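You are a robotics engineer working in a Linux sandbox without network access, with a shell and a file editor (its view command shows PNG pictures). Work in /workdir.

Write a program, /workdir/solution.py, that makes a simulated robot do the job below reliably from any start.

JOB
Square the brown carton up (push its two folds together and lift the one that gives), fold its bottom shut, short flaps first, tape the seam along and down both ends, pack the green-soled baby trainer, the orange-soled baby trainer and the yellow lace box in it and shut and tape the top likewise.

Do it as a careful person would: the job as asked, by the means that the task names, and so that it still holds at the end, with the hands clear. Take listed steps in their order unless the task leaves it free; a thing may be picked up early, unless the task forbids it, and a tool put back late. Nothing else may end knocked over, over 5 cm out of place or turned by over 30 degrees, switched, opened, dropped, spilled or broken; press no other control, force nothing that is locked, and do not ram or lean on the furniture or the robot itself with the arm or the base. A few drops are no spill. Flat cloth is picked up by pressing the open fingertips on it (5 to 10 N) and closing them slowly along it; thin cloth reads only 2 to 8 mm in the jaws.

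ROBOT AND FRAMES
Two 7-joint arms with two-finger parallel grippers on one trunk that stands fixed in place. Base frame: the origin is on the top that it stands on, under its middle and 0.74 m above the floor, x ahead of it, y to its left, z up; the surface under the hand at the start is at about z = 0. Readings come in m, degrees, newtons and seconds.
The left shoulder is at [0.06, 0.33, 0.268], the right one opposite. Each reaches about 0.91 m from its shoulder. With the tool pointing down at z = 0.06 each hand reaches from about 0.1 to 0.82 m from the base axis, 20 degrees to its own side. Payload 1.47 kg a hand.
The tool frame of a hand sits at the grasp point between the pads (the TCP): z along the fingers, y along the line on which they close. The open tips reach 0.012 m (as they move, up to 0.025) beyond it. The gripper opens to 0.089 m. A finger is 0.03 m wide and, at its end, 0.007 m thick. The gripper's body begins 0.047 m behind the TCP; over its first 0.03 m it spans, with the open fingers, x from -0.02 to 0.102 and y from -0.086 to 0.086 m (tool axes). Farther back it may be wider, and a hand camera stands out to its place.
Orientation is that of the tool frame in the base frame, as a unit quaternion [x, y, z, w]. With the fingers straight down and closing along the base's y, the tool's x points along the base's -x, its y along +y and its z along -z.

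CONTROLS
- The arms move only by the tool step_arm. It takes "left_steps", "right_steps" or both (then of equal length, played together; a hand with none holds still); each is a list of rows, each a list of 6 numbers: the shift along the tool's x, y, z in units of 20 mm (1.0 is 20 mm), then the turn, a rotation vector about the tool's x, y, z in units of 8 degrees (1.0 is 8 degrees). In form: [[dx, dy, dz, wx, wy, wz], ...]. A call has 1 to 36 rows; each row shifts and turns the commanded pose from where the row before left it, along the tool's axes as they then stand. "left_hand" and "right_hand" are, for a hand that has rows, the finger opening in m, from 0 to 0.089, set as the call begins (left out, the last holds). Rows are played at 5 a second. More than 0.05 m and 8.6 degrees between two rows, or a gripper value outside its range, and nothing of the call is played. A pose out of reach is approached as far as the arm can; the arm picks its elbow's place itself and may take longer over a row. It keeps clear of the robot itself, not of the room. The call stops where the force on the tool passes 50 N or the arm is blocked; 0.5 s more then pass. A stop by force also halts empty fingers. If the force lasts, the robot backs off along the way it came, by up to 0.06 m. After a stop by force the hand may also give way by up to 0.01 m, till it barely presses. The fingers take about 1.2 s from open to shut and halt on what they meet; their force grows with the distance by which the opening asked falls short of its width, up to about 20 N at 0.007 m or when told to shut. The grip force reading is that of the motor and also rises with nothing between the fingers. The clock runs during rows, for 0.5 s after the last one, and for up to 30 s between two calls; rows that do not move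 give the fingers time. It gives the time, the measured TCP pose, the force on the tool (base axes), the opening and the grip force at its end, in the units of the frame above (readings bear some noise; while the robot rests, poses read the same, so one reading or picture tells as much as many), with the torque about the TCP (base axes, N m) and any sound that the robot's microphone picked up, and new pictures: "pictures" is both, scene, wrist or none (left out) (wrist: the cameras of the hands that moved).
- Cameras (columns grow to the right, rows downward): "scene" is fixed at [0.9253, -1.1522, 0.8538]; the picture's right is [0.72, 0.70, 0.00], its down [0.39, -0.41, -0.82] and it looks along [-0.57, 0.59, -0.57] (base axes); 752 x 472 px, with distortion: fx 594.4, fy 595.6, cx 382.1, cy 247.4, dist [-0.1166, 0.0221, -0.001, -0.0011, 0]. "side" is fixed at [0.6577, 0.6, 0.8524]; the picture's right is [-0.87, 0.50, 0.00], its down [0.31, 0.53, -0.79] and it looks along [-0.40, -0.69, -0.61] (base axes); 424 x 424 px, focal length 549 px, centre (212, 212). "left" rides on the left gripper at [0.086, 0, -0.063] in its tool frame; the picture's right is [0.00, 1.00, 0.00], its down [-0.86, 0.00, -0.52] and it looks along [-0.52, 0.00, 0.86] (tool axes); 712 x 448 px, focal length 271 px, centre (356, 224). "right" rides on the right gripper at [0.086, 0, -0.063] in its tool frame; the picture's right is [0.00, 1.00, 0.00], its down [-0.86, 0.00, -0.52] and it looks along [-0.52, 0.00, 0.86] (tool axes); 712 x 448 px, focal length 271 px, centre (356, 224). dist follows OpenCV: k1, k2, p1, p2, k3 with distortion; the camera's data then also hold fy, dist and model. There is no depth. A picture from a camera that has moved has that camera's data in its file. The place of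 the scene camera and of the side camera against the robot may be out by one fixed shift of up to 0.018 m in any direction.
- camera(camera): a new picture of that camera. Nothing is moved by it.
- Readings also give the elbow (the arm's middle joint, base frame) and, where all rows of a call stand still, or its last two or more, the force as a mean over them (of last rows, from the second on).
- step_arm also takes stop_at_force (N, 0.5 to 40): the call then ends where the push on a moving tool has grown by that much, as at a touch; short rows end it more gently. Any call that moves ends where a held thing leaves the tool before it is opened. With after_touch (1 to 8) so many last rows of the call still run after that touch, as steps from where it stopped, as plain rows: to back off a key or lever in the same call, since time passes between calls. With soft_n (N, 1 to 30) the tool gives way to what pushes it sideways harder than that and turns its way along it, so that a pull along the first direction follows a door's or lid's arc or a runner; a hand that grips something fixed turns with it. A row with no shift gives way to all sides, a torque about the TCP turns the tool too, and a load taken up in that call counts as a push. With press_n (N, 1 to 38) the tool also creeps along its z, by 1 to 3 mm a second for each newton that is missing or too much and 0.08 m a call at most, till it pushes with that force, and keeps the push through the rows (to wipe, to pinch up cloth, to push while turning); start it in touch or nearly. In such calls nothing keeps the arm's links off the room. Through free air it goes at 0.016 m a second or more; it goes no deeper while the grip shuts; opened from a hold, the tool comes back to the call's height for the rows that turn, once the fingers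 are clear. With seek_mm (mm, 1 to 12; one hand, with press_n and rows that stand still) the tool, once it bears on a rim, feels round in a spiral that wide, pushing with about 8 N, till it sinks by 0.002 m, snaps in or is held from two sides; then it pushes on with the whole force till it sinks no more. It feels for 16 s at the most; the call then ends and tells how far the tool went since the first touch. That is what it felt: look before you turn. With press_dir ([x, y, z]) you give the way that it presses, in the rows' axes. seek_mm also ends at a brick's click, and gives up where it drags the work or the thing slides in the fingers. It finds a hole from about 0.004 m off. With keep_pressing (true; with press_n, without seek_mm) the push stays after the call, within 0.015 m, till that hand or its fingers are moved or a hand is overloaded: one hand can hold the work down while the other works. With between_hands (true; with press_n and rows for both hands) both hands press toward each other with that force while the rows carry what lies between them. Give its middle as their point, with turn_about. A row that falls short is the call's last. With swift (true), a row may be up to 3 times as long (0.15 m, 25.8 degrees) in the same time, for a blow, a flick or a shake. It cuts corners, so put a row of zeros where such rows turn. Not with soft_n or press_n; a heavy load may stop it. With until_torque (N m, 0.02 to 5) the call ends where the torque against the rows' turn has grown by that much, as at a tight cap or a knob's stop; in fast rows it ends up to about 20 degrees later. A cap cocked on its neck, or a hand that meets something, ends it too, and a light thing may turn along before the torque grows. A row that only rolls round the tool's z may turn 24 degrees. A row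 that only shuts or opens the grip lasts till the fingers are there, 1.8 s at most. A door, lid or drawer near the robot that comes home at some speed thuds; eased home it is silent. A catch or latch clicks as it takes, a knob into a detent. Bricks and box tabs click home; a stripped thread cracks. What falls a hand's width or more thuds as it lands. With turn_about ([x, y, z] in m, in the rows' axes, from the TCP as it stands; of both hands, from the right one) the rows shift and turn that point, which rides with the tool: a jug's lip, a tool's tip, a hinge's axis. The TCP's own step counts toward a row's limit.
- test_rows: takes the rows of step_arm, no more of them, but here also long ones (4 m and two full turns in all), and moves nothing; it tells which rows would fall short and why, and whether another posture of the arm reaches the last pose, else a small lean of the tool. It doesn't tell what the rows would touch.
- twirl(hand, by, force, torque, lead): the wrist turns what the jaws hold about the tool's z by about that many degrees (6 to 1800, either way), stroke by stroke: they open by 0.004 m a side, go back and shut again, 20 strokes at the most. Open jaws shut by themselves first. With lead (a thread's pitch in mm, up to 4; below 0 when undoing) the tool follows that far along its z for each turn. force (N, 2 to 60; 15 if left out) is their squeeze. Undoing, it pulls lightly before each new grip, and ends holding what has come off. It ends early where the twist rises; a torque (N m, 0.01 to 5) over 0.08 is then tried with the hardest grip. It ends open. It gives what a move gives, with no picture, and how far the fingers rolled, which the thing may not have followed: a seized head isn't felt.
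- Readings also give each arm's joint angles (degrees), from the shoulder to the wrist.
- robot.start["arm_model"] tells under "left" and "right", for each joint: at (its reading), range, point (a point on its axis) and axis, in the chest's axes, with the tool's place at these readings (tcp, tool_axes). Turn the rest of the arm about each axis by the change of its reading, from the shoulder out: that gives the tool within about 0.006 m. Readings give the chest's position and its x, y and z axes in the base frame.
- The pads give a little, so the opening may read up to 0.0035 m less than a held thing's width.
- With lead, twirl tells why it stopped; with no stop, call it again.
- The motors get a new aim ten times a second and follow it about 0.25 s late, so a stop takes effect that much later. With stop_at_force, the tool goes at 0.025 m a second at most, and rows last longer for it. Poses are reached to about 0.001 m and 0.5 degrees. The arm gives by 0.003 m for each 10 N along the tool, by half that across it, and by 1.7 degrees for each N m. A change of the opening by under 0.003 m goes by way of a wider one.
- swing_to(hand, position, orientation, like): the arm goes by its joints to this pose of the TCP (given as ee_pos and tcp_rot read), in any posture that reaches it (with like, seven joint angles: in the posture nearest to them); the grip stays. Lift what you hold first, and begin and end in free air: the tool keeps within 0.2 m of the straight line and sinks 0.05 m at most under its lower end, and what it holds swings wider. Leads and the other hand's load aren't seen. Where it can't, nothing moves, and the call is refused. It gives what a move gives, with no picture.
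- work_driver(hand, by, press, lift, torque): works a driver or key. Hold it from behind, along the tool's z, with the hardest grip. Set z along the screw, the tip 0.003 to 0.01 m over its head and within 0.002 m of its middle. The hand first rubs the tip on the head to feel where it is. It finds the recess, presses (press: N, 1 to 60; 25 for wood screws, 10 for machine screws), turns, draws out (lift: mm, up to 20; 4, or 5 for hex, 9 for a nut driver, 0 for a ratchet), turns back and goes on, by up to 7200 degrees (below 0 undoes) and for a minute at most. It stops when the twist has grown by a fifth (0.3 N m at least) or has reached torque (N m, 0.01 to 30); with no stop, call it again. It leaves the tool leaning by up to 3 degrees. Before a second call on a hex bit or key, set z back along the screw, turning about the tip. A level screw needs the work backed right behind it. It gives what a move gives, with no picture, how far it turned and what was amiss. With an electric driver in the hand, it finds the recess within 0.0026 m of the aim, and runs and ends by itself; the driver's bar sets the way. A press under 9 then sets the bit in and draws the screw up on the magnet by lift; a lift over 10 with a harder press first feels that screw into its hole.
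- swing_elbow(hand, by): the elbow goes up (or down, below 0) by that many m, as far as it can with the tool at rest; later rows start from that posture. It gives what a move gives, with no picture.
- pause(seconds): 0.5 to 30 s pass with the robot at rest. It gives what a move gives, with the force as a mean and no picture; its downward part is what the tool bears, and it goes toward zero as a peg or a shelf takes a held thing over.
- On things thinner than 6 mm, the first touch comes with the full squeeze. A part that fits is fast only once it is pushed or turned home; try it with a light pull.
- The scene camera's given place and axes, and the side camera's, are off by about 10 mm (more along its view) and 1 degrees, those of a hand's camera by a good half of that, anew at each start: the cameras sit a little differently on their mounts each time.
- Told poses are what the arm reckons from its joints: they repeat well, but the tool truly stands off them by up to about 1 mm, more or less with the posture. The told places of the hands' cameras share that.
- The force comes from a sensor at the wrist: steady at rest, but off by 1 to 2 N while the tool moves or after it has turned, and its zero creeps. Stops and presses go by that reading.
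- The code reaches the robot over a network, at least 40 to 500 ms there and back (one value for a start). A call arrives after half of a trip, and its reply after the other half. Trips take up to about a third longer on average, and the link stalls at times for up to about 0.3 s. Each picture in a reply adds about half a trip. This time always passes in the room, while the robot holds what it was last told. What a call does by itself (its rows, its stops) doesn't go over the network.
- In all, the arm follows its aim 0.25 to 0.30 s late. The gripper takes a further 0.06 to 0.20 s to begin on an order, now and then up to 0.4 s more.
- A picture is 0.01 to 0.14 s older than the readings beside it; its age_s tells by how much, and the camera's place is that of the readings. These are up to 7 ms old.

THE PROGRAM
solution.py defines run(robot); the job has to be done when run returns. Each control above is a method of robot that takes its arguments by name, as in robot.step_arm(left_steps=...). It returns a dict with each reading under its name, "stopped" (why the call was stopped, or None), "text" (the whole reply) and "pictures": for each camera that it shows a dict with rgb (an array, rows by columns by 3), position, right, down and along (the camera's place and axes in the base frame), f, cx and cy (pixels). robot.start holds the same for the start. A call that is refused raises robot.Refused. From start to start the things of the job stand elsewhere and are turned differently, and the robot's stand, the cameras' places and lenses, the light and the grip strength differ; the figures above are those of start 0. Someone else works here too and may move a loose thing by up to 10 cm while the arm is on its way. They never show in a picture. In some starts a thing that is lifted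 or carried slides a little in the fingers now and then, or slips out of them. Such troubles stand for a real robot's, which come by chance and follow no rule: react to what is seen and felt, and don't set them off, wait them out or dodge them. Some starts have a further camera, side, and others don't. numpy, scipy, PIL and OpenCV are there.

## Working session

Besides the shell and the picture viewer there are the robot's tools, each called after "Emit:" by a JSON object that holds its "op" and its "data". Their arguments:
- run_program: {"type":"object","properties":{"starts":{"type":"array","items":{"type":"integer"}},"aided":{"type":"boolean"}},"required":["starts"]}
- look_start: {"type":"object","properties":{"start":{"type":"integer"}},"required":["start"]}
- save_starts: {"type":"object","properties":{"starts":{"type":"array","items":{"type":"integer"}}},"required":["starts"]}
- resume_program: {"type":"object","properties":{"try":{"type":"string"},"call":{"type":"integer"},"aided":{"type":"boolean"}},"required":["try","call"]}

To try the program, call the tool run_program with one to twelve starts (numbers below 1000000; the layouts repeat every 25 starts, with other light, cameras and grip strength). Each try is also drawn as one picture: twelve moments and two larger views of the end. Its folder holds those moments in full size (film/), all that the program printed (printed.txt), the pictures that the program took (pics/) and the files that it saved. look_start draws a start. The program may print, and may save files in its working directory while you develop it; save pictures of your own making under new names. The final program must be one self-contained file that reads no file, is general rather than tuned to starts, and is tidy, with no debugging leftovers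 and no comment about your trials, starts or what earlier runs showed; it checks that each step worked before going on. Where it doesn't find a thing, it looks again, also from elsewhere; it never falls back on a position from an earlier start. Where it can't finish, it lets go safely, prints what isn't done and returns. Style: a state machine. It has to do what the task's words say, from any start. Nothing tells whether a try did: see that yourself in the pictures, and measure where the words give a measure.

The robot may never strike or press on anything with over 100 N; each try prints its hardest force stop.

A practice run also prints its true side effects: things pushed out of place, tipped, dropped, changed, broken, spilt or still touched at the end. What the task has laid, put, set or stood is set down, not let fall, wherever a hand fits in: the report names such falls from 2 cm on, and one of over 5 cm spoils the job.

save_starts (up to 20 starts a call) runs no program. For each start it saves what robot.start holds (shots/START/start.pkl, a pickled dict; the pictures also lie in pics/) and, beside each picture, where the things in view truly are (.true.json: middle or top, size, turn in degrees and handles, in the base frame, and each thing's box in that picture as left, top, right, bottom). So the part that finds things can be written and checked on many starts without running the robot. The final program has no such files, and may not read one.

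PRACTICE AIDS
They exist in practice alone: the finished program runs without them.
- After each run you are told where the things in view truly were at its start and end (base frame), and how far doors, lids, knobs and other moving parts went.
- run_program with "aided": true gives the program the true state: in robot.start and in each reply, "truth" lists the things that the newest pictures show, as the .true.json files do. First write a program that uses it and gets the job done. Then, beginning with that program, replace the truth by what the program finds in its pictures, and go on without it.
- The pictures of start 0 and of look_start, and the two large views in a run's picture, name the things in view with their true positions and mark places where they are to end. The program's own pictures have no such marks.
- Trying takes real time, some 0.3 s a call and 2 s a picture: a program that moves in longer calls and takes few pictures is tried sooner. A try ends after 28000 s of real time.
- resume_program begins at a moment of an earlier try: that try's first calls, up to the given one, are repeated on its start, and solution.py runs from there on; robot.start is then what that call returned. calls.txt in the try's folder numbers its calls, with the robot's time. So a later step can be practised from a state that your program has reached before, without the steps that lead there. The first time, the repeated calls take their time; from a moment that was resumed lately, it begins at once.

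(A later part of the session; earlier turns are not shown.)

```bash
cd /workdir && ls && wc -l src/*.py && cat src/e_job.py
```

```text
__pycache__
cp
dev
ed.py
fake.py
harvest.py
last
lay.py
lg
mk
mont.py
off.py
par
pics
res
runs
shots
solution.py
src
start0
tmp
vis.py
vt.py
zoom.py
  118 src/a_geom.py
  472 src/b_arm.py
  127 src/c_things.py
  215 src/d1_sight.py
  142 src/d2_eyes.py
  715 src/e_job.py
 1789 total


# ---------------------------------------------------------------- poses of the hands

TURNING_SPOT, SQUARING_SPOT, STANDING_SPOT = on_table(0.285, -0.075), on_table(0.232, 0.0), on_table(0.272, -0.035)
BENCH_DEPTH = 0.365
BENCH = [Block(BASE, (0.1, BENCH_DEPTH), (-0.28, 0.125), (0, 1)), Block(BASE, (0.16, 0.305), (-0.32, 0.17), (0, 1))]
GRASP_HEIGHT = {GREEN: 0.044, ORANGE: 0.044, LACES: 0.028}
GRASP_WIDTH = {GREEN: 0.043, ORANGE: 0.043, LACES: 0.039, GUN: 0.022}
GUN_HOLD = shift(GUN_GRIP) @ down(0) @ turn(Y, 60)
TAPE_TAIL = 0.056


def both(way_of):
    return {hand: way_of(hand) for hand in HANDS}


def edge_on(hand, point, tilt, roll=0.0):
    """The hand, leaning out to its own side, with the narrow side of its fingertips at the point."""
    side = SIDE[hand]
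    return shift(point) @ turn(Y, roll) @ turn(X, -side * tilt) @ down(90 * side) @ shift(0.015, 0, -0.023)


def on_long_flap(hand, hinges, angle, radius=0.055, away=0.0, y=-0.005):
    """The shut fingers on the outside of a long flap: the left hand's is the far one."""
    off, side = CARD + away, SIDE[hand]
    x = WIDTH / 2 - radius * sin(angle) + off * cos(angle) + 0.007
    return hinges @ edge_on(hand, (side * x, side * y, 0.014 + radius * cos(angle) + off * sin(angle)), 27, side * 10)


def sheet_way(sheet):
    """The places through which the flat carton goes to the squaring spot. It is turned round clear of the mast."""
    strokes = int(np.ceil(abs(yaw_of(sheet)) / 65))
    yaws = np.linspace(yaw_of(sheet), 0, strokes + 1) if strokes > 1 else ()
    stops = [TURNING_SPOT @ turn(Z, yaw) @ shift(0, WIDTH / 2, 0) for yaw in yaws]
    return [sheet, *(T for T in stops if gap(T, sheet)[0] > 0.025), SQUARING_SPOT]


def gun_lift(back, aside):
    """Poses of the gun, in the frame in which it lay, as it is raised on its nose, which is drawn back and aside."""
    nose = shift(GUN_NOSE)
    angles = np.arange(0, 91, 5)
    way = [shift(-back * share, aside * share ** 2, z) @ nose @ turn(Y, angle) @ inv(nose) for angle, share, z
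           in zip(angles, np.minimum(angles / 45, 1), np.interp(angles, [0, 5, 60], [0, 0.002, 0.008]))]
    return way + [raised(way[-1], 0.08)]


def grasps_of(name, along=None, pitches=(0, 15, -15, 30, -30, 45), headings=(0, 180), leans=(0, 15, -15)):
    """Poses of the tool in a thing's frame that hold it across its width, the plainest first."""
    along = along or ((0, 0.024, -0.024) if name == LACES else (-0.015, 0.005, -0.035))
    return [shift(x, 0, GRASP_HEIGHT[name] + 0.02 * abs(sin(lean))) @ turn(X, lean) @ down(heading) @ turn(Y, pitch)
            for lean in leans for pitch in pitches for x in along for heading in headings]


def opening_for(name):
    return np.ptp(EXTENT[name][1]) + 0.026


def approach(T):
    """The way down to T. Into the bay between the arms' bases it leads from the front."""
    above, (x, y) = raised(T, 0.1), T[:2, 3]
    entry = [shift(0.22 - x, np.clip(y, -0.14, 0.14) - y, 0.02) @ above] if x < 0.15 and abs(y) < 0.3 else []
    return [*entry, above, T]


def balls_of(name, hold):
    if name == GUN:
        return np.c_[apply(inv(hold), GUN_BALLS[:, :3]), GUN_BALLS[:, 3]]
    along, across, up = EXTENT[name]
    radius = max(across[1], up[1] / 2)
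    centres = [(x, 0, up[1] / 2) for x in np.linspace(along[0] + radius, along[1] - radius, 4)]
    return np.c_[apply(inv(hold), centres), np.full(4, radius)]


class Berth:
    """Where one of the goods goes in the carton, and how it has to be held to get there.

    Between the flaps the hand only fits near the middle, with its camera along the seam. So it leans
    to set a thing down toward one side, and then shoves it on to the wall. shove tells from which x
    to which the fingertips then go, how far the hand leans there, and how wide the fingers spread.
    """

    def __init__(self, name, x, y, lean, along, pitches, shove=None):
        self.name, self.x, self.y, self.lean, self.shove = name, x, y, lean, shove
        self.holds = grasps_of(name, [along], pitches, [0], [0])
        if name == LACES:
            self.holds += [turn(Z, 180) @ hold for hold in self.holds]

    def tool(self, carton, hold):
        level = turn(Z, -90 * np.sign(hold[0, 0])) @ hold
        height = 2 * CARD + level[2, 3] * cos(self.lean) + EXTENT[self.name][1][1] * sin(abs(self.lean))
        return carton @ shift(self.x, self.y + level[1, 3], height) @ turn(Y, -self.lean) @ shift(-level[:3, 3]) @ level

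    def shoving(self, carton):
        if not self.shove:
            return []
        first, last, lean, _ = self.shove
        return [carton @ shift(x, 0.047, z) @ turn(Y, -tilt) @ down(-90) @ turn(Y, -5) @ shift(0, 0, -tip_length(0))
                for x, z, tilt in ((first, 0.08, 0), (first, 0.013, 0), (last, 0.013, lean))]


BERTHS = {LACES: Berth(LACES, 0.019, 0.06, 20, 0.018, (-8, 0, -18), shove=(-0.009, 0.027, 14, 0)),
          ORANGE: Berth(ORANGE, -0.019, 0.03, -20, -0.006, (-5, 3, -18), shove=(0.013, 0.006, 0, 0.04)),
          GREEN: Berth(GREEN, 0.003, -0.028, 4, -0.02, (20, 14, 26))}


class Seam:
    """The poses of both hands for taping. The gun is drawn from the carton's left end to its right."""

    def __init__(self, carton, top):
        self.carton, self.top = carton, top
        out, over = END + ROLLER_RADIUS, ROLLER_RADIUS
        self.crossing = [self.roller(-0.12, 0.085, 20), self.roller(0.078, 0.085, 10)]
        self.coming = [self.roller(out + 0.03, 0.085, 10), self.roller(out + 0.03, -0.04, 10)]
        self.first_end = [self.roller(out, z, 5) for z in np.linspace(-TAPE_TAIL, -0.012, 4)]
        self.first_edge = self.roller(out + 0.008, over + 0.01, 8)
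        self.along = [self.roller(y, over, np.interp(y, [-0.11, 0.06], [25, 3])) for y in np.linspace(0.104, -0.104, 9)]
        self.last_edge = [self.roller(-0.104, over + 0.018, lean) for lean in range(32, 73, 8)] + [self.roller(-out - 0.01, over + 0.01, 72)]
        self.last_end = [self.roller(-out, z, 72) for z in np.linspace(-0.013, -TAPE_TAIL, 4)]
        self.cut = self.roller(-out - 0.11, 0.01 - TAPE_TAIL, 65)
        self.steadying = self.holder(0, y=-0.035)
        self.aside = self.holder(0.21 - top, x=-0.125, heading=-70, pitch=20)

    def roller(self, y, z, lean):
        return self.carton @ shift(0, y, self.top + z) @ turn(X, lean) @ turn(Y, 90) @ inv(shift(GUN_ROLLER)) @ GUN_HOLD

    def holder(self, z, y=-0.06, x=0.0, heading=-45, pitch=35):
        return shift(apply(self.carton, (x, y, self.top + z))) @ down(heading) @ turn(Y, pitch) @ shift(0.009, 0, -tip_length(OPEN))

    def rehearsal(self):
        """The ways of both hands through all of the taping."""
        above, holding = self.holder(0.08), self.holder(0)
        stages = [(raised(self.aside, 0.09), self.crossing[:1]), (self.aside, self.crossing), (above, self.crossing[1:] + self.coming),
                  (holding, [self.first_end[0], self.first_edge, self.along[1]]), (self.holder(0.04), self.along[1:2]),
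                  (self.aside, [self.along[1], self.along[-1], self.last_edge[-1]]),
                  (self.steadying, [self.last_edge[-1], self.last_end[-1], self.cut])]
        return {LEFT: [left for left, rights in stages for _ in rights], RIGHT: [T for _, rights in stages for T in rights]}


# ---------------------------------------------------------------- the job

TRIES = 5
RECOVERY = {'back_off': 'free_hands', 'free_hands': 'weigh_up', 'weigh_up': 'give_up', 'look_again': 'back_off'}
TAPING = ('hold_flaps', 'tape_first_end', 'tape_seam', 'tape_last_end', 'check_seam')


class Job:
    """Each state is a method that returns the name of the next state."""

    def __init__(self, robot):
        self.rig = Rig(robot)
        self.eyes = Eyes(self.rig)
        self.state = 'survey'
        self.home = {}
        self.laid_out, self.packed, self.taped = [], [], []
        self.held = None
        self.interrupted = None
        self.failures = collections.Counter()

    def run(self):
        while self.state != 'done':
            state = self.state
            try:
                self.state = self.step()
            except (Trouble, self.rig.robot.Refused) as trouble:
                print(f'{state}: {trouble}')
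                self.failures[state] += 1
                if state not in RECOVERY:
                    self.interrupted = state
                self.state = RECOVERY.get(state, 'back_off')
            if state not in RECOVERY and (self.state not in RECOVERY or self.failures[state] % 3 == 0):
                self.rig.dead_ends.clear()

    def step(self):
        return getattr(self, self.state)()

    # after trouble

    def back_off(self):
        rig = self.rig
        low = {hand: T for hand, T in rig.aim.items() if T[2, 3] < 0.3 or len(rig.load[hand])}
        if low:
            rig.move({hand: [shift(0, -0.1 * T[1, 2], 0.13) @ T] for hand, T in low.items()}, step=0.005, stop_at_force=25)
        return 'free_hands'

    def free_hands(self):
        if self.held and self.still_held():
            name, hand, hold = self.held
            if name == GUN:
                self.lay_gun_down()
            else:
                spots = [self.eyes.places[name], *itertools.islice(self.free_spots(name, BENCH), 40)]
                self.lay_down(spots[self.rig.choose([approach(spot @ hold) for spot in spots], (), [hand])[2] or 0])
        return 'weigh_up'

    def weigh_up(self):
        hopeless = self.held or max(self.failures.values()) > TRIES
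        return 'give_up' if hopeless else 'look_again' if self.home else 'survey'

    def look_again(self):
        self.eyes.survey([name for name in (CARTON, GUN, *GOODS) if name not in self.packed])
        return 'take_gun' if self.interrupted in TAPING else self.interrupted

    def give_up(self):
        steps = {'square the carton up': self.eyes.stance != FLAT, 'shut and tape its bottom': INVERTED in self.taped,
                 **{'pack the ' + name: name in self.packed for name in GOODS}, 'shut and tape its top': UPRIGHT in self.taped}
        print('Not done:', ', '.join(step for step, done in steps.items() if not done) or 'tidy up')
        return 'done'

    # making room

    def survey(self):
        self.eyes.survey((CARTON, GUN, *GOODS))
        self.home = dict(self.eyes.places)
        return 'clear_bench'

    def clear_bench(self):
        """Lays the goods where they are out of the carton's way and easy to pack from."""
        places = self.eyes.places
        taken = BENCH + [Block(T, *SHEET) for T in fill_in({CARTON: sheet_way(places[CARTON])}, 0.03, 10)[CARTON]]
        for name in sorted(GOODS, key=lambda name: (name == LACES, abs(places[name][1, 3]))):
            awkward = name not in self.laid_out and self.packing_cost(name, places[name]) > FAIR
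            if awkward or nearest(taken, footprint(name, places[name])) < 0:
                self.set_aside(name, taken)
                self.laid_out.append(name)
                return 'clear_bench'
        return 'ease_leaflet_back'

    def others(self, name):
        return [block for other, group in self.rig.obstacles.items() if other not in (name, 'fence') for block in group]

    def easiest_hold(self, name, place, holds, hands=HANDS):
        """Which hand takes a thing most easily by which of the holds: (cost, hand, hold)."""
        fingers = finger_balls(opening_for(name))
        holds = [hold for hold in holds if nearest(self.others(name), apply(place @ hold, fingers[:, :3])) > 0.01]
        cost, hand, index = self.rig.choose([approach(place @ hold) for hold in holds], [name], hands)
        return cost, hand, holds[index] if hand else None

    def packing_cost(self, name, place):
        """How awkward it will be to take a thing from a place once the carton stands."""
        self.rig.obstacles[UPRIGHT] = carton_blocks(STANDING_SPOT, UPRIGHT)
        cost = self.easiest_hold(name, place, BERTHS[name].holds, [LEFT])[0]
        del self.rig.obstacles[UPRIGHT]
        return cost

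    def pick(self, name, hand, hold):
        rig, eyes = self.rig, self.eyes
        place = eyes.places[name]
        way = approach(place @ hold)
        rig.grip({hand: opening_for(name)})
        rig.ready_alone(hand, way, [name])
        rig.follow({hand: way[:-1]})
        distance, angle = gap(eyes.spot(name, hand), place)
        if distance > 0.015 or angle > 12:
            raise Trouble(f'the {name} is not where it was')
        T = eyes.places[name] @ hold
        rig.follow({hand: [raised(T, 0.08), T]}, step=0.015, settle=1)
        self.take_hold(name, hand, hold)
        rig.follow({hand: way[-2::-1]}, step=0.015)
        self.check_hold()

    def take_hold(self, name, hand, hold):
        rig = self.rig
        rig.grip({hand: 0})
        self.held, rig.load[hand] = (name, hand, hold), balls_of(name, hold)
        self.check_hold()
        del rig.obstacles[name]

    def let_go(self, opening):
        hand = self.held[1]
        self.held, self.rig.load[hand] = None, NO_BALLS
        self.rig.grip({hand: opening})

    def still_held(self):
        name, hand, _ = self.held
        if abs(self.rig.width(hand) / GRASP_WIDTH[name] - 1) > 0.4:
            self.let_go(OPEN)
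        return bool(self.held)

    def check_hold(self):
        name = self.held[0]
        if not self.still_held():
            raise Trouble(f'the {name} is not in the hand')

    def free_spots(self, name, taken):
        """Places with bare table all round, those first that look handy for the left arm."""
        place, others, spots = self.eyes.places[name], self.others(name), []
        shoulders = np.array([arm.shoulder[:2] for arm in self.rig.arms.values()])
        for yaw in range(-180, 180, 30):
            patch = footprint(name, turn(Z, yaw))
            for middle in corners((np.arange(0.16, 0.53, 0.02), np.arange(-0.44, 0.4, 0.02), [0])):
                points, out = patch + middle, middle[:2] - shoulders[0]
                if (self.eyes.bare(points) and norm(points[:, None, :2] - shoulders, axis=2).min() > 0.1
                        and all(block.distance(points).min() > 0.012 for block in taken)
                        and (room := nearest(others, points)) > 0.025):
                    heading = wrap(yaw - np.degrees(np.arctan2(out[1], out[0])), 180 if name == LACES else 360)
                    spots.append((((norm(out) - 0.36) / 0.3) ** 2 + shortfall(norm(out), 0.29, 0.04) + (heading / 130) ** 4
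                                  + shortfall(room, 0.05, 0.02) + (wrap(yaw - yaw_of(place)) / 200) ** 2, *middle[:2], yaw))
        spots.sort()
        while spots:
            _, x, y, yaw = spots[0]
            yield on_table(x, y, yaw)
            spots = [spot for spot in spots if spot[3] != yaw or np.hypot(spot[1] - x, spot[2] - y) > 0.05]
< truncated lines 337-447 >
... [30, 80], [12, 0])) @ turn(X, tilt) @ down(0)
                    @ shift(0, -OPEN / 2, overlap - tip_length(OPEN)))

        rising = np.arange(10, 89, 6)
        rig.grip({LEFT: 0.03, RIGHT: OPEN})
        rig.ready({LEFT: [raised(stop(2, 0.012), 0.08), stop(2, 0.012)] + [stop(a) for a in rising],
                   RIGHT: [raised(lifter(2, 0.015), 0.08), lifter(2, 0.015)] + [lifter(a) for a in rising]}, [CARTON])
        rig.follow({LEFT: [stop(2, 0.012)], RIGHT: [lifter(2, 0.015)]}, step=0.012, settle=1)
        squeeze = 0.006
        for angle in (2, 2, 2, 2.5, 3, 4, 6, 10):
            rig.follow({LEFT: [stop(angle, -squeeze)], RIGHT: [lifter(angle, -squeeze)]}, step=0.003, settle=3)
            squeeze += np.clip((35 + rig.force(RIGHT)[1]) / 2500, -0.002, 0.005)
        easing = [(angle, -squeeze * max(0, 1 - (angle - 10) / 25)) for angle in rising]
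        rig.follow({LEFT: [stop(*k) for k in easing], RIGHT: [lifter(*k) for k in easing]}, step=0.005, settle=1)
        for press in np.arange(0.006, 0.016, 0.0015):
            rig.follow({RIGHT: [lifter(88, 0, press)]}, settle=2)
            if rig.force(RIGHT)[2] > 9:
                break
        else:
            raise Trouble('the carton did not open')
        rig.follow({LEFT: [raised(stop(88, 0.02), 0.05), raised(stop(88, 0.06), 0.2)]})
        rig.follow({RIGHT: [lifter(angle, 0, press) for angle in range(93, 134, 5)]}, step=0.007, settle=12)
        rig.follow({RIGHT: [lifter(angle, 0, press / 2) for angle in range(128, 87, -5)] + [raised(lifter(88, 0.02), 0.08)]},
                   step=0.015)
        self.eyes.expect(LYING, place=frame(70))
        return 'stand_up'

    def tip_over(self, stance, next_stance, pin, drift=BASE):
        """Takes the carton between the hands by its ends and tips it a quarter turn away from the robot.

        pin is where the fingers hold it: how far behind the edge it tips over, and how high. The hands
        turn it in the air till the pin is past that edge, then set the edge down and let it pivot.
        They allow for the drift that the carton has afterwards, as it settles and is worked on.
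        """
        rig = self.rig
        edge = self.eyes.carton() @ shift(REACH[stance], 0, 0)
        last_edge = STANDING_SPOT @ inv(drift) @ shift(-REACH[next_stance], 0, 0)
        carried = np.degrees(np.arctan2(*pin)) + 14
        first_roll = 46 - carried

        def hold(hand, edge, angle, reach):
            point = apply(turn(Y, angle), (-pin[0], SIDE[hand] * reach, pin[1]))
            return edge @ edge_on(hand, point, 12, np.interp(angle, [0, carried, 90], [first_roll, 46, 25]))

        def tipping(hand, reach):
            stages = np.r_[np.linspace(0, carried, 5), np.linspace(carried, 90, 7)]
            drawn_in = np.r_[0, 0.06, 0.26, 0.6, np.full(5, 0.9), 0.92, 0.96, 1]
            heights = np.r_[np.full(5, 0.008), np.linspace(-0.001, -0.002, 7)]
            return [hold(hand, raised(blend(edge, last_edge, share), z), angle, reach)
                    for angle, share, z in zip(stages, drawn_in, heights)]

        wide, tight = END + 0.018, END - 0.0035
        coming = both(lambda hand: [raised(hold(hand, edge, 0, wide), 0.07), hold(hand, edge, 0, wide)])
        leaving = both(lambda hand: [tipping(hand, wide)[-1], raised(tipping(hand, wide + 0.015)[-1], 0.11)])
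        rig.grip(both(lambda hand: 0.022))
        rig.ready(both(lambda hand: coming[hand] + tipping(hand, tight) + leaving[hand]), [CARTON])
        rig.follow(coming, settle=2)
        slack = rig.force(LEFT)[1] - rig.force(RIGHT)[1]
        rig.follow(both(lambda hand: [hold(hand, edge, 0, tight)]), step=0.003, settle=3)
        squeeze = (rig.force(LEFT)[1] - rig.force(RIGHT)[1] - slack) / 2
        if squeeze < 2:
            raise Trouble('the carton is not between the hands')
        tight -= (9 - squeeze) / 3000
        rig.follow(both(lambda hand: [hold(hand, edge, 0, tight)] + tipping(hand, tight)), step=0.01, angle=4, settle=1)
        rig.follow(leaving, step=0.008)
        self.eyes.expect(next_stance, None if next_stance == ON_SIDE else (0, 0), STANDING_SPOT)

    def stand_up(self):
        self.tip_over(LYING, INVERTED, (0.097, 0.135), on_table(0, 0, 4))
        return 'fold_short_flaps'

    def lay_on_side(self):
        self.tip_over(INVERTED, ON_SIDE, (0.075, 0.138))
        return 'set_upright'

    def set_upright(self):
        self.tip_over(ON_SIDE, UPRIGHT, (0.07, 0.13), on_table(0.008, 0, -3))
        return 'pack'

    def pack(self):
        rig, eyes, hand = self.rig, self.eyes, LEFT
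        name = next((name for name in GOODS if name not in self.packed), None)
        if name is None:
            return 'fold_short_flaps'
        berth, carton = BERTHS[name], eyes.carton()
        cost, _, hold = self.easiest_hold(name, eyes.places[name], berth.holds, [hand])
        if cost > 2 * FAIR:
            self.set_aside(name)
            return 'pack'
        self.pick(name, hand, hold)
        T, shoving = berth.tool(carton, hold), berth.shoving(carton)
        rig.ready({hand: [raised(T, 0.19), T, *shoving]}, [CARTON])
        self.set_down(hand, T, rig.width(hand) + 0.012)
        rig.follow({hand: [raised(T, 0.06)]}, step=0.008)
        if shoving:
            rig.grip({hand: 0})
            rig.follow({hand: shoving}, step=0.005, angle=3, stop_at_force=10)
            rig.grip({hand: berth.shove[-1]})
            rig.grip({hand: 0})
        rig.follow({hand: [raised(rig.aim[hand], 0.22 - rig.aim[hand][2, 3])]})
        if not eyes.in_carton(name, hand):
            raise Trouble(f'the {name} is not in the carton')
        self.packed.append(name)
        return 'pack'

    def fold_short_flaps(self):
        rig, stance = self.rig, self.eyes.stance
        hinges = raised(self.eyes.carton(), HEIGHT[stance] - 2 * CARD)
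        tilt, deepest = 25, (155 if stance == INVERTED else 106)

        def pusher(hand, angle, radius=0.062, away=0.0):
            off = CARD + away + max(0, 0.03 * sin(angle - 90 + tilt))
            point = (0, SIDE[hand] * (LENGTH / 2 - radius * sin(angle) + off * cos(angle)), radius * cos(angle) + off * sin(angle))
            return hinges @ edge_on(hand, point, tilt, 5)

        coming = both(lambda hand: [pusher(hand, 0, 0.11, 0.04), pusher(hand, 0, away=0.025)])
        folding = both(lambda hand: [pusher(hand, angle) for angle in np.linspace(0, deepest, 16)])
        leaving = both(lambda hand: [pusher(hand, 90), pusher(hand, 45, away=0.01), pusher(hand, 10, 0.13)])
        rig.grip(both(lambda hand: 0.02))
        rig.ready(both(lambda hand: coming[hand] + folding[hand] + leaving[hand]), [CARTON])
        rig.follow(coming)
        rig.follow(folding, step=0.007, settle=8)
        rig.follow(leaving, step=0.012)
        self.eyes.expect(stance, (87 if stance == INVERTED else 54, 0))
        return 'fold_long_flaps' if stance == INVERTED else 'pin_short_flaps'

    def pin_short_flaps(self):
        """Over the goods the short flaps do not stay down, so one hand pins them till the far flap is over them."""
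        rig = self.rig
        hinges = raised(self.eyes.carton(), HEIGHT[UPRIGHT] - CARD)
        pin = hinges @ shift(-0.03, 0, tip_length(OPEN) - 0.028) @ down(180)

        def pusher(angle, radius=0.05, away=0.0):
            return on_long_flap(LEFT, hinges, angle, radius, away, y=0.05)

        coming = [pusher(0, 0.12, 0.02), pusher(0, away=0.02)]
        folding = [pusher(angle) for angle in range(0, 91, 6)]
        rig.grip({LEFT: 0, RIGHT: OPEN})
        rig.ready({LEFT: coming + folding, RIGHT: [raised(pin, 0.12), pin]}, [CARTON])
        rig.follow({LEFT: coming[1:], RIGHT: [pin]}, step=0.005, stop_at_force=20)
        self.bear_down(RIGHT, pin, 12)
        rig.follow({LEFT: folding}, step=0.007)
        self.bear_down(LEFT, raised(folding[-1], 0.002), 22)
        rig.follow({RIGHT: [raised(pin, 0.13)]}, step=0.012)
        return 'fold_last_flap'

    def fold_last_flap(self):
        """Folds the near flap while the other hand's push on the far one keeps the carton in place."""
        rig = self.rig
        hinges = raised(self.eyes.places[CARTON], HEIGHT[UPRIGHT] - CARD)

        def pusher(angle, radius=0.055, away=0.0):
            return on_long_flap(RIGHT, hinges, angle, radius, away, y=-0.02)

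        coming = [pusher(0, 0.12, 0.02), pusher(0, away=0.02)]
        folding = [pusher(angle) for angle in range(0, 91, 6)]
        rig.grip({RIGHT: 0})
        rig.ready({RIGHT: coming + folding}, [CARTON])
        rig.follow({RIGHT: coming})
        rig.follow({RIGHT: folding}, step=0.007, settle=8)
        rig.follow(both(lambda hand: [shift(SIDE[hand] * 0.02, 0, 0.04) @ rig.aim[hand],
                                      shift(SIDE[hand] * 0.03, SIDE[hand] * 0.06, 0.13) @ rig.aim[hand]]), step=0.012)
        self.eyes.expect(self.eyes.stance, (87, 47))
        return 'take_gun'

    def fold_long_flaps(self):
        rig = self.rig
        hinges = raised(self.eyes.carton(), HEIGHT[INVERTED] - CARD)
        coming = both(lambda hand: [shift(0, SIDE[hand] * 0.05, 0) @ on_long_flap(hand, hinges, 0, 0.12, 0.02),
                                    on_long_flap(hand, hinges, 0, 0.1, 0.02), on_long_flap(hand, hinges, 0, away=0.02)])
        folding = both(lambda hand: [on_long_flap(hand, hinges, angle) for angle in range(0, 91, 6)])
        leaving = both(lambda hand: [on_long_flap(hand, hinges, 60), on_long_flap(hand, hinges, 30),
                                     shift(0, SIDE[hand] * 0.08, 0) @ on_long_flap(hand, hinges, 10, 0.13)])
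        rig.grip(both(lambda hand: 0))
        rig.ready(both(lambda hand: coming[hand] + folding[hand] + leaving[hand]), [CARTON])
        rig.follow(coming)
        rig.follow(folding, step=0.007, settle=8)
        rig.follow(leaving, step=0.012)
        self.eyes.expect(self.eyes.stance, (87, 47))
        return 'take_gun'

    def easiest_lift(self, place):
        """A way for the right hand, in the frame of the lying gun, that raises it clear of everything."""
        def room(T):
            return nearest(self.others(GUN), apply(place @ T, GUN_BALLS[:, :3]))

        lifts = [gun_lift(back, aside) for back in (0, 0.1, 0.2, 0.3, 0.4) for aside in (0, -0.06, 0.06)]
        ways = [[raised(GUN_HOLD, 0.09), *(lift @ GUN_HOLD)] for lift in np.array(lifts) if min(map(room, lift)) > min(room(BASE) - 0.005, 0.04)]
        index = self.rig.choose([list(place @ way) for way in ways], [GUN], [RIGHT], FAIR)[2]
        if index is None:
            raise Trouble('the right hand does not get at the tape gun')
        return ways[index]

    def take_gun(self):
        rig, eyes, hand = self.rig, self.eyes, RIGHT
        eyes.carton()
        rig.grip({hand: 0.055})
        lift = self.easiest_lift(eyes.places[GUN])
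        rig.ready_alone(hand, list(eyes.places[GUN] @ lift), [GUN])
        way = eyes.spot(GUN, hand) @ lift
        rig.follow({hand: way[:2]}, step=0.015, settle=1)
        self.take_hold(GUN, hand, GUN_HOLD)
        rig.follow({hand: way[2:]}, settle=2)
        self.check_hold()
        return 'hold_flaps'

    def roll_on(self, hand, way, normal, push, give):
        """Rolls tape on along the way, pushing against the normal. give is the hand's yield in m/N."""
        rig = self.rig
        rig.follow({hand: [shift(normal * 0.012) @ way[0]]}, step=0.012, settle=4)
        unloaded, depth = rig.force(hand), -0.004

        def press(T):
            rig.follow({hand: [shift(-normal * depth) @ T]}, step=0.004, settle=3)
            return push - (rig.force(hand) - unloaded) @ normal

        while (lack := press(way[0])) > 0.1 * push:
            depth += lack * give * 0.7
            if depth > 0.02 + push * give:
                raise Trouble('the roller does not meet the carton')
        for T in way[1:]:
            depth += lack * give * 0.7
            lack = press(T)
        rig.follow({hand: [shift(normal * (0.012 + push * give - depth)) @ way[-1]]}, step=0.006)

    def seam(self):
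        return Seam(self.eyes.places[CARTON], HEIGHT[self.eyes.stance])

    def bear_down(self, hand, T, force):
        """Lowers the fingers on what lies at T till they press on it with the force."""
        rig = self.rig
        for height in np.arange(-0.002, -0.024, -0.002):
            rig.follow({hand: [raised(T, height)]}, step=0.005, settle=2)
            if rig.force(hand)[2] > force:
                return
        raise Trouble('the fingers do not meet the carton')

    def hold_flaps(self):
        """Brings the gun to the start of the seam, and holds the long flaps shut with the other hand."""
        rig, seam = self.rig, self.seam()
        rig.grip({LEFT: 0})
        rig.ready(seam.rehearsal(), [CARTON])
        rig.follow({LEFT: [seam.aside]})
        rig.follow({RIGHT: seam.crossing}, step=0.015)
        rig.follow({LEFT: [seam.holder(0.08)]})
        rig.follow({RIGHT: seam.coming}, step=0.015)
        rig.grip({LEFT: OPEN})
        self.bear_down(LEFT, seam.holder(0), 26)
        self.check_hold()
        return 'tape_first_end'

    def tape_first_end(self):
        rig, seam = self.rig, self.seam()
        self.roll_on(RIGHT, seam.first_end, seam.carton[:3, 1], 4.0, 0.0025)
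        rig.follow({RIGHT: [seam.first_edge]}, step=0.008)
        self.roll_on(RIGHT, seam.along[:2], Z, 7, 0.0005)
        return 'tape_seam'

    def tape_seam(self):
        rig, seam = self.rig, self.seam()
        rig.follow({LEFT: [seam.holder(0.04)]})
        rig.grip({LEFT: 0})
        rig.follow({LEFT: [seam.aside]})
        self.roll_on(RIGHT, seam.along[1:], Z, 7, 0.0005)
        rig.follow({RIGHT: seam.last_edge})
        return 'tape_last_end'

    def tape_last_end(self):
        rig, seam = self.rig, self.seam()
        rig.follow({LEFT: [raised(seam.steadying, 0.03)]})
        rig.grip({LEFT: OPEN})
        self.bear_down(LEFT, seam.steadying, 15)
        self.roll_on(RIGHT, seam.last_end, -seam.carton[:3, 1], 4.5, 0.0012)
        rig.follow({RIGHT: [seam.cut]}, step=0.012)
        rig.follow({LEFT: [raised(seam.steadying, 0.12)]})
        self.eyes.expect(self.eyes.stance, (90, 90))
        return 'put_gun_back'

    def lay_gun_down(self):
        rig, hand, place = self.rig, RIGHT, self.eyes.places[GUN]
        way = list(place @ self.easiest_lift(place))[::-1]
        rig.ready_alone(hand, way)
        self.check_hold()
        rig.follow({hand: way[:-1]}, step=0.015, settle=1)
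        self.let_go(0.055)
        self.eyes.note(GUN, place)
        rig.follow({hand: way[-1:]})
        self.eyes.spot(GUN, hand)

    def put_gun_back(self):
        if self.held:
            self.lay_gun_down()
        return 'check_seam'

    def check_seam(self):
        self.eyes.carton()
        self.taped.append(self.eyes.stance)
        return 'lay_on_side' if self.eyes.stance == INVERTED else 'done'


def run(robot):
    Job(robot).run()
```

```bash
cd /workdir && sed -n 330,450p src/e_job.py
```

```text
        rig, (name, hand, hold) = self.rig, self.held
        way = approach(spot @ hold)
        rig.ready_alone(hand, way)
        rig.follow({hand: way[:-1]})
        self.set_down(hand, way[-1], opening_for(name))
        self.eyes.note(name, spot)
        rig.follow({hand: way[-2:-1]})
        self.eyes.spot(name, hand)
        rig.follow({hand: way[:1]})

    def slide(self, name, target, holds, opening):
        """Slides a flat-topped thing to the target under the fingertips, set on it as one of the holds says."""
        rig, place = self.rig, self.eyes.places[name]
        rig.grip(both(lambda hand: opening))
        ways = [[raised(place @ hold, 0.07), *(blend(place, target, share) @ hold for share in np.linspace(0, 1, 9))] for hold in holds]
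        _, hand, index = rig.choose(ways, [name])
        if not hand:
            raise Trouble(f'no hand gets at the {name}')
        rig.ready_alone(hand, ways[index], [name])
        way = ways[index][1:]
        rig.follow({hand: [raised(way[0], 0.012)]}, step=0.01)
        if not rig.touch(hand, raised(way[0], -0.012), 5):
            raise Trouble(f'the fingers do not meet the {name}')
        way = [raised(T, rig.aim[hand][2, 3] - T[2, 3] - 0.002) for T in way]
        rig.follow({hand: way[:1]}, settle=1)
        rig.follow({hand: way[1:]}, step=0.008, angle=3, settle=1)
        rig.follow({hand: [raised(way[-1], 0.09)]})
        self.eyes.note(name, target)

    def set_down(self, hand, T, opening):
        """Lowers a held thing till it stands, and lets go."""
        rig = self.rig
        self.check_hold()
        rig.follow({hand: [raised(T, 0.012)]}, step=0.0055, stop_at_force=10)
        rig.touch(hand, raised(T, -0.006), 2.5)
        self.let_go(opening)

    def ease_leaflet_back(self):
        """Pushes each end of the leaflet's foot back a little if it reaches onto the bench."""
        rig, leaflet = self.rig, self.eyes.places.get(LEAFLET)
        foot = np.outer(np.linspace(-0.5, 0.5, 15), Y) * LEAFLET_WIDTH + 0.01 * Z
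        if leaflet is None or nearest(BENCH, apply(leaflet, foot)) > 0:
            return 'place_sheet'
        line = min(BENCH_DEPTH, self.home[LEAFLET][0, 3] + 0.03)
        rig.grip(both(lambda hand: 0))
        for x, y, _ in sorted(apply(leaflet, foot[[2, -3]]), key=lambda end: end[0]):
            ways = [[shift(along, y, z) @ turn(Y, -10) @ turn(X, lean) @ down(heading) @ shift(0, 0, -tip_length(0))
                     for along, z in ((x - 0.03, 0.1), (x - 0.03, 0.024), (line + 0.004, 0.024), (line - 0.02, 0.1))]
                    for lean in (0, 30, -30) for heading in (90, -90)]
            _, hand, index = rig.choose(ways, [LEAFLET, CARTON])
            if hand and x < line + 0.01:
                rig.ready_alone(hand, ways[index], [LEAFLET, CARTON])
                rig.follow({hand: ways[index]}, step=0.005, stop_at_force=15)
        self.eyes.note(LEAFLET, on_table(line + 0.001, leaflet[1, 3]))
        return 'place_sheet'

    # squaring up

    def place_sheet(self):
        """Slides the flat carton to where both hands can reach its folds."""
        sheet = self.eyes.carton()
        distance, angle = gap(sheet, SQUARING_SPOT)
        if distance < 0.008 and angle < 2.5:
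            return 'square_up'
        holds = [shift(x, y - WIDTH / 2, HEIGHT[FLAT] + tip_length(OPEN)) @ down(heading)
                 for x, y in ((0, 0), (0, 0.04), (0.02, 0.08), (0.02, 0.12)) for heading in (90, -90)]
        self.slide(CARTON, sheet_way(sheet)[1], holds, OPEN)
        return 'place_sheet'

    def square_up(self):
        """Pushes the folds together, lifts the one that gives, and bends it past square so that it stays."""
        rig = self.rig
        sheet = self.eyes.places[CARTON]

        def frame(angle):
            return sheet @ shift(0, np.interp(angle, [30, 88], [0, -0.07]), 0)

        def stop(angle, away=0.0):
            return frame(angle) @ edge_on(LEFT, (0, LENGTH / 2 + away, np.interp(angle, [35, 88], [0.002, 0.016])),
                                          np.interp(angle, [35, 88], [0, 27]))

        def lifter(angle, away=0.0, press=0.0):
            fold = (0, -LENGTH / 2 - WIDTH * cos(angle) - away, CARD + WIDTH * sin(angle) - press)
            tilt, overlap = np.interp(angle, [10, 60], [10, 20]), np.interp(angle, [10, 60, 80], [0.005, 0.02, 0.026])
            return (frame(angle) @ shift(fold) @ turn(Y, np.interp(angle, [30, 80], [12, 0])) @ turn(X, tilt) @ down(0)
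                    @ shift(0, -OPEN / 2, overlap - tip_length(OPEN)))

        rising = np.arange(10, 89, 6)
        rig.grip({LEFT: 0.03, RIGHT: OPEN})
        rig.ready({LEFT: [raised(stop(2, 0.012), 0.08), stop(2, 0.012)] + [stop(a) for a in rising],
                   RIGHT: [raised(lifter(2, 0.015), 0.08), lifter(2, 0.015)] + [lifter(a) for a in rising]}, [CARTON])
        rig.follow({LEFT: [stop(2, 0.012)], RIGHT: [lifter(2, 0.015)]}, step=0.012, settle=1)
        squeeze = 0.006
        for angle in (2, 2, 2, 2.5, 3, 4, 6, 10):
            rig.follow({LEFT: [stop(angle, -squeeze)], RIGHT: [lifter(angle, -squeeze)]}, step=0.003, settle=3)
            squeeze += np.clip((35 + rig.force(RIGHT)[1]) / 2500, -0.002, 0.005)
        easing = [(angle, -squeeze * max(0, 1 - (angle - 10) / 25)) for angle in rising]
        rig.follow({LEFT: [stop(*k) for k in easing], RIGHT: [lifter(*k) for k in easing]}, step=0.005, settle=1)
        for press in np.arange(0.006, 0.016, 0.0015):
            rig.follow({RIGHT: [lifter(88, 0, press)]}, settle=2)
            if rig.force(RIGHT)[2] > 9:
                break
        else:
            raise Trouble('the carton did not open')
        rig.follow({LEFT: [raised(stop(88, 0.02), 0.05), raised(stop(88, 0.06), 0.2)]})
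        rig.follow({RIGHT: [lifter(angle, 0, press) for angle in range(93, 134, 5)]}, step=0.007, settle=12)
        rig.follow({RIGHT: [lifter(angle, 0, press / 2) for angle in range(128, 87, -5)] + [raised(lifter(88, 0.02), 0.08)]},
                   step=0.015)
        self.eyes.expect(LYING, place=frame(70))
        return 'stand_up'

    def tip_over(self, stance, next_stance, pin, drift=BASE):
        """Takes the carton between the hands by its ends and tips it a quarter turn away from the robot.

        pin is where the fingers hold it: how far behind the edge it tips over, and how high. The hands
        turn it in the air till the pin is past that edge, then set the edge down and let it pivot.
        They allow for the drift that the carton has afterwards, as it settles and is worked on.
        """
        rig = self.rig
        edge = self.eyes.carton() @ shift(REACH[stance], 0, 0)
        last_edge = STANDING_SPOT @ inv(drift) @ shift(-REACH[next_stance], 0, 0)
```

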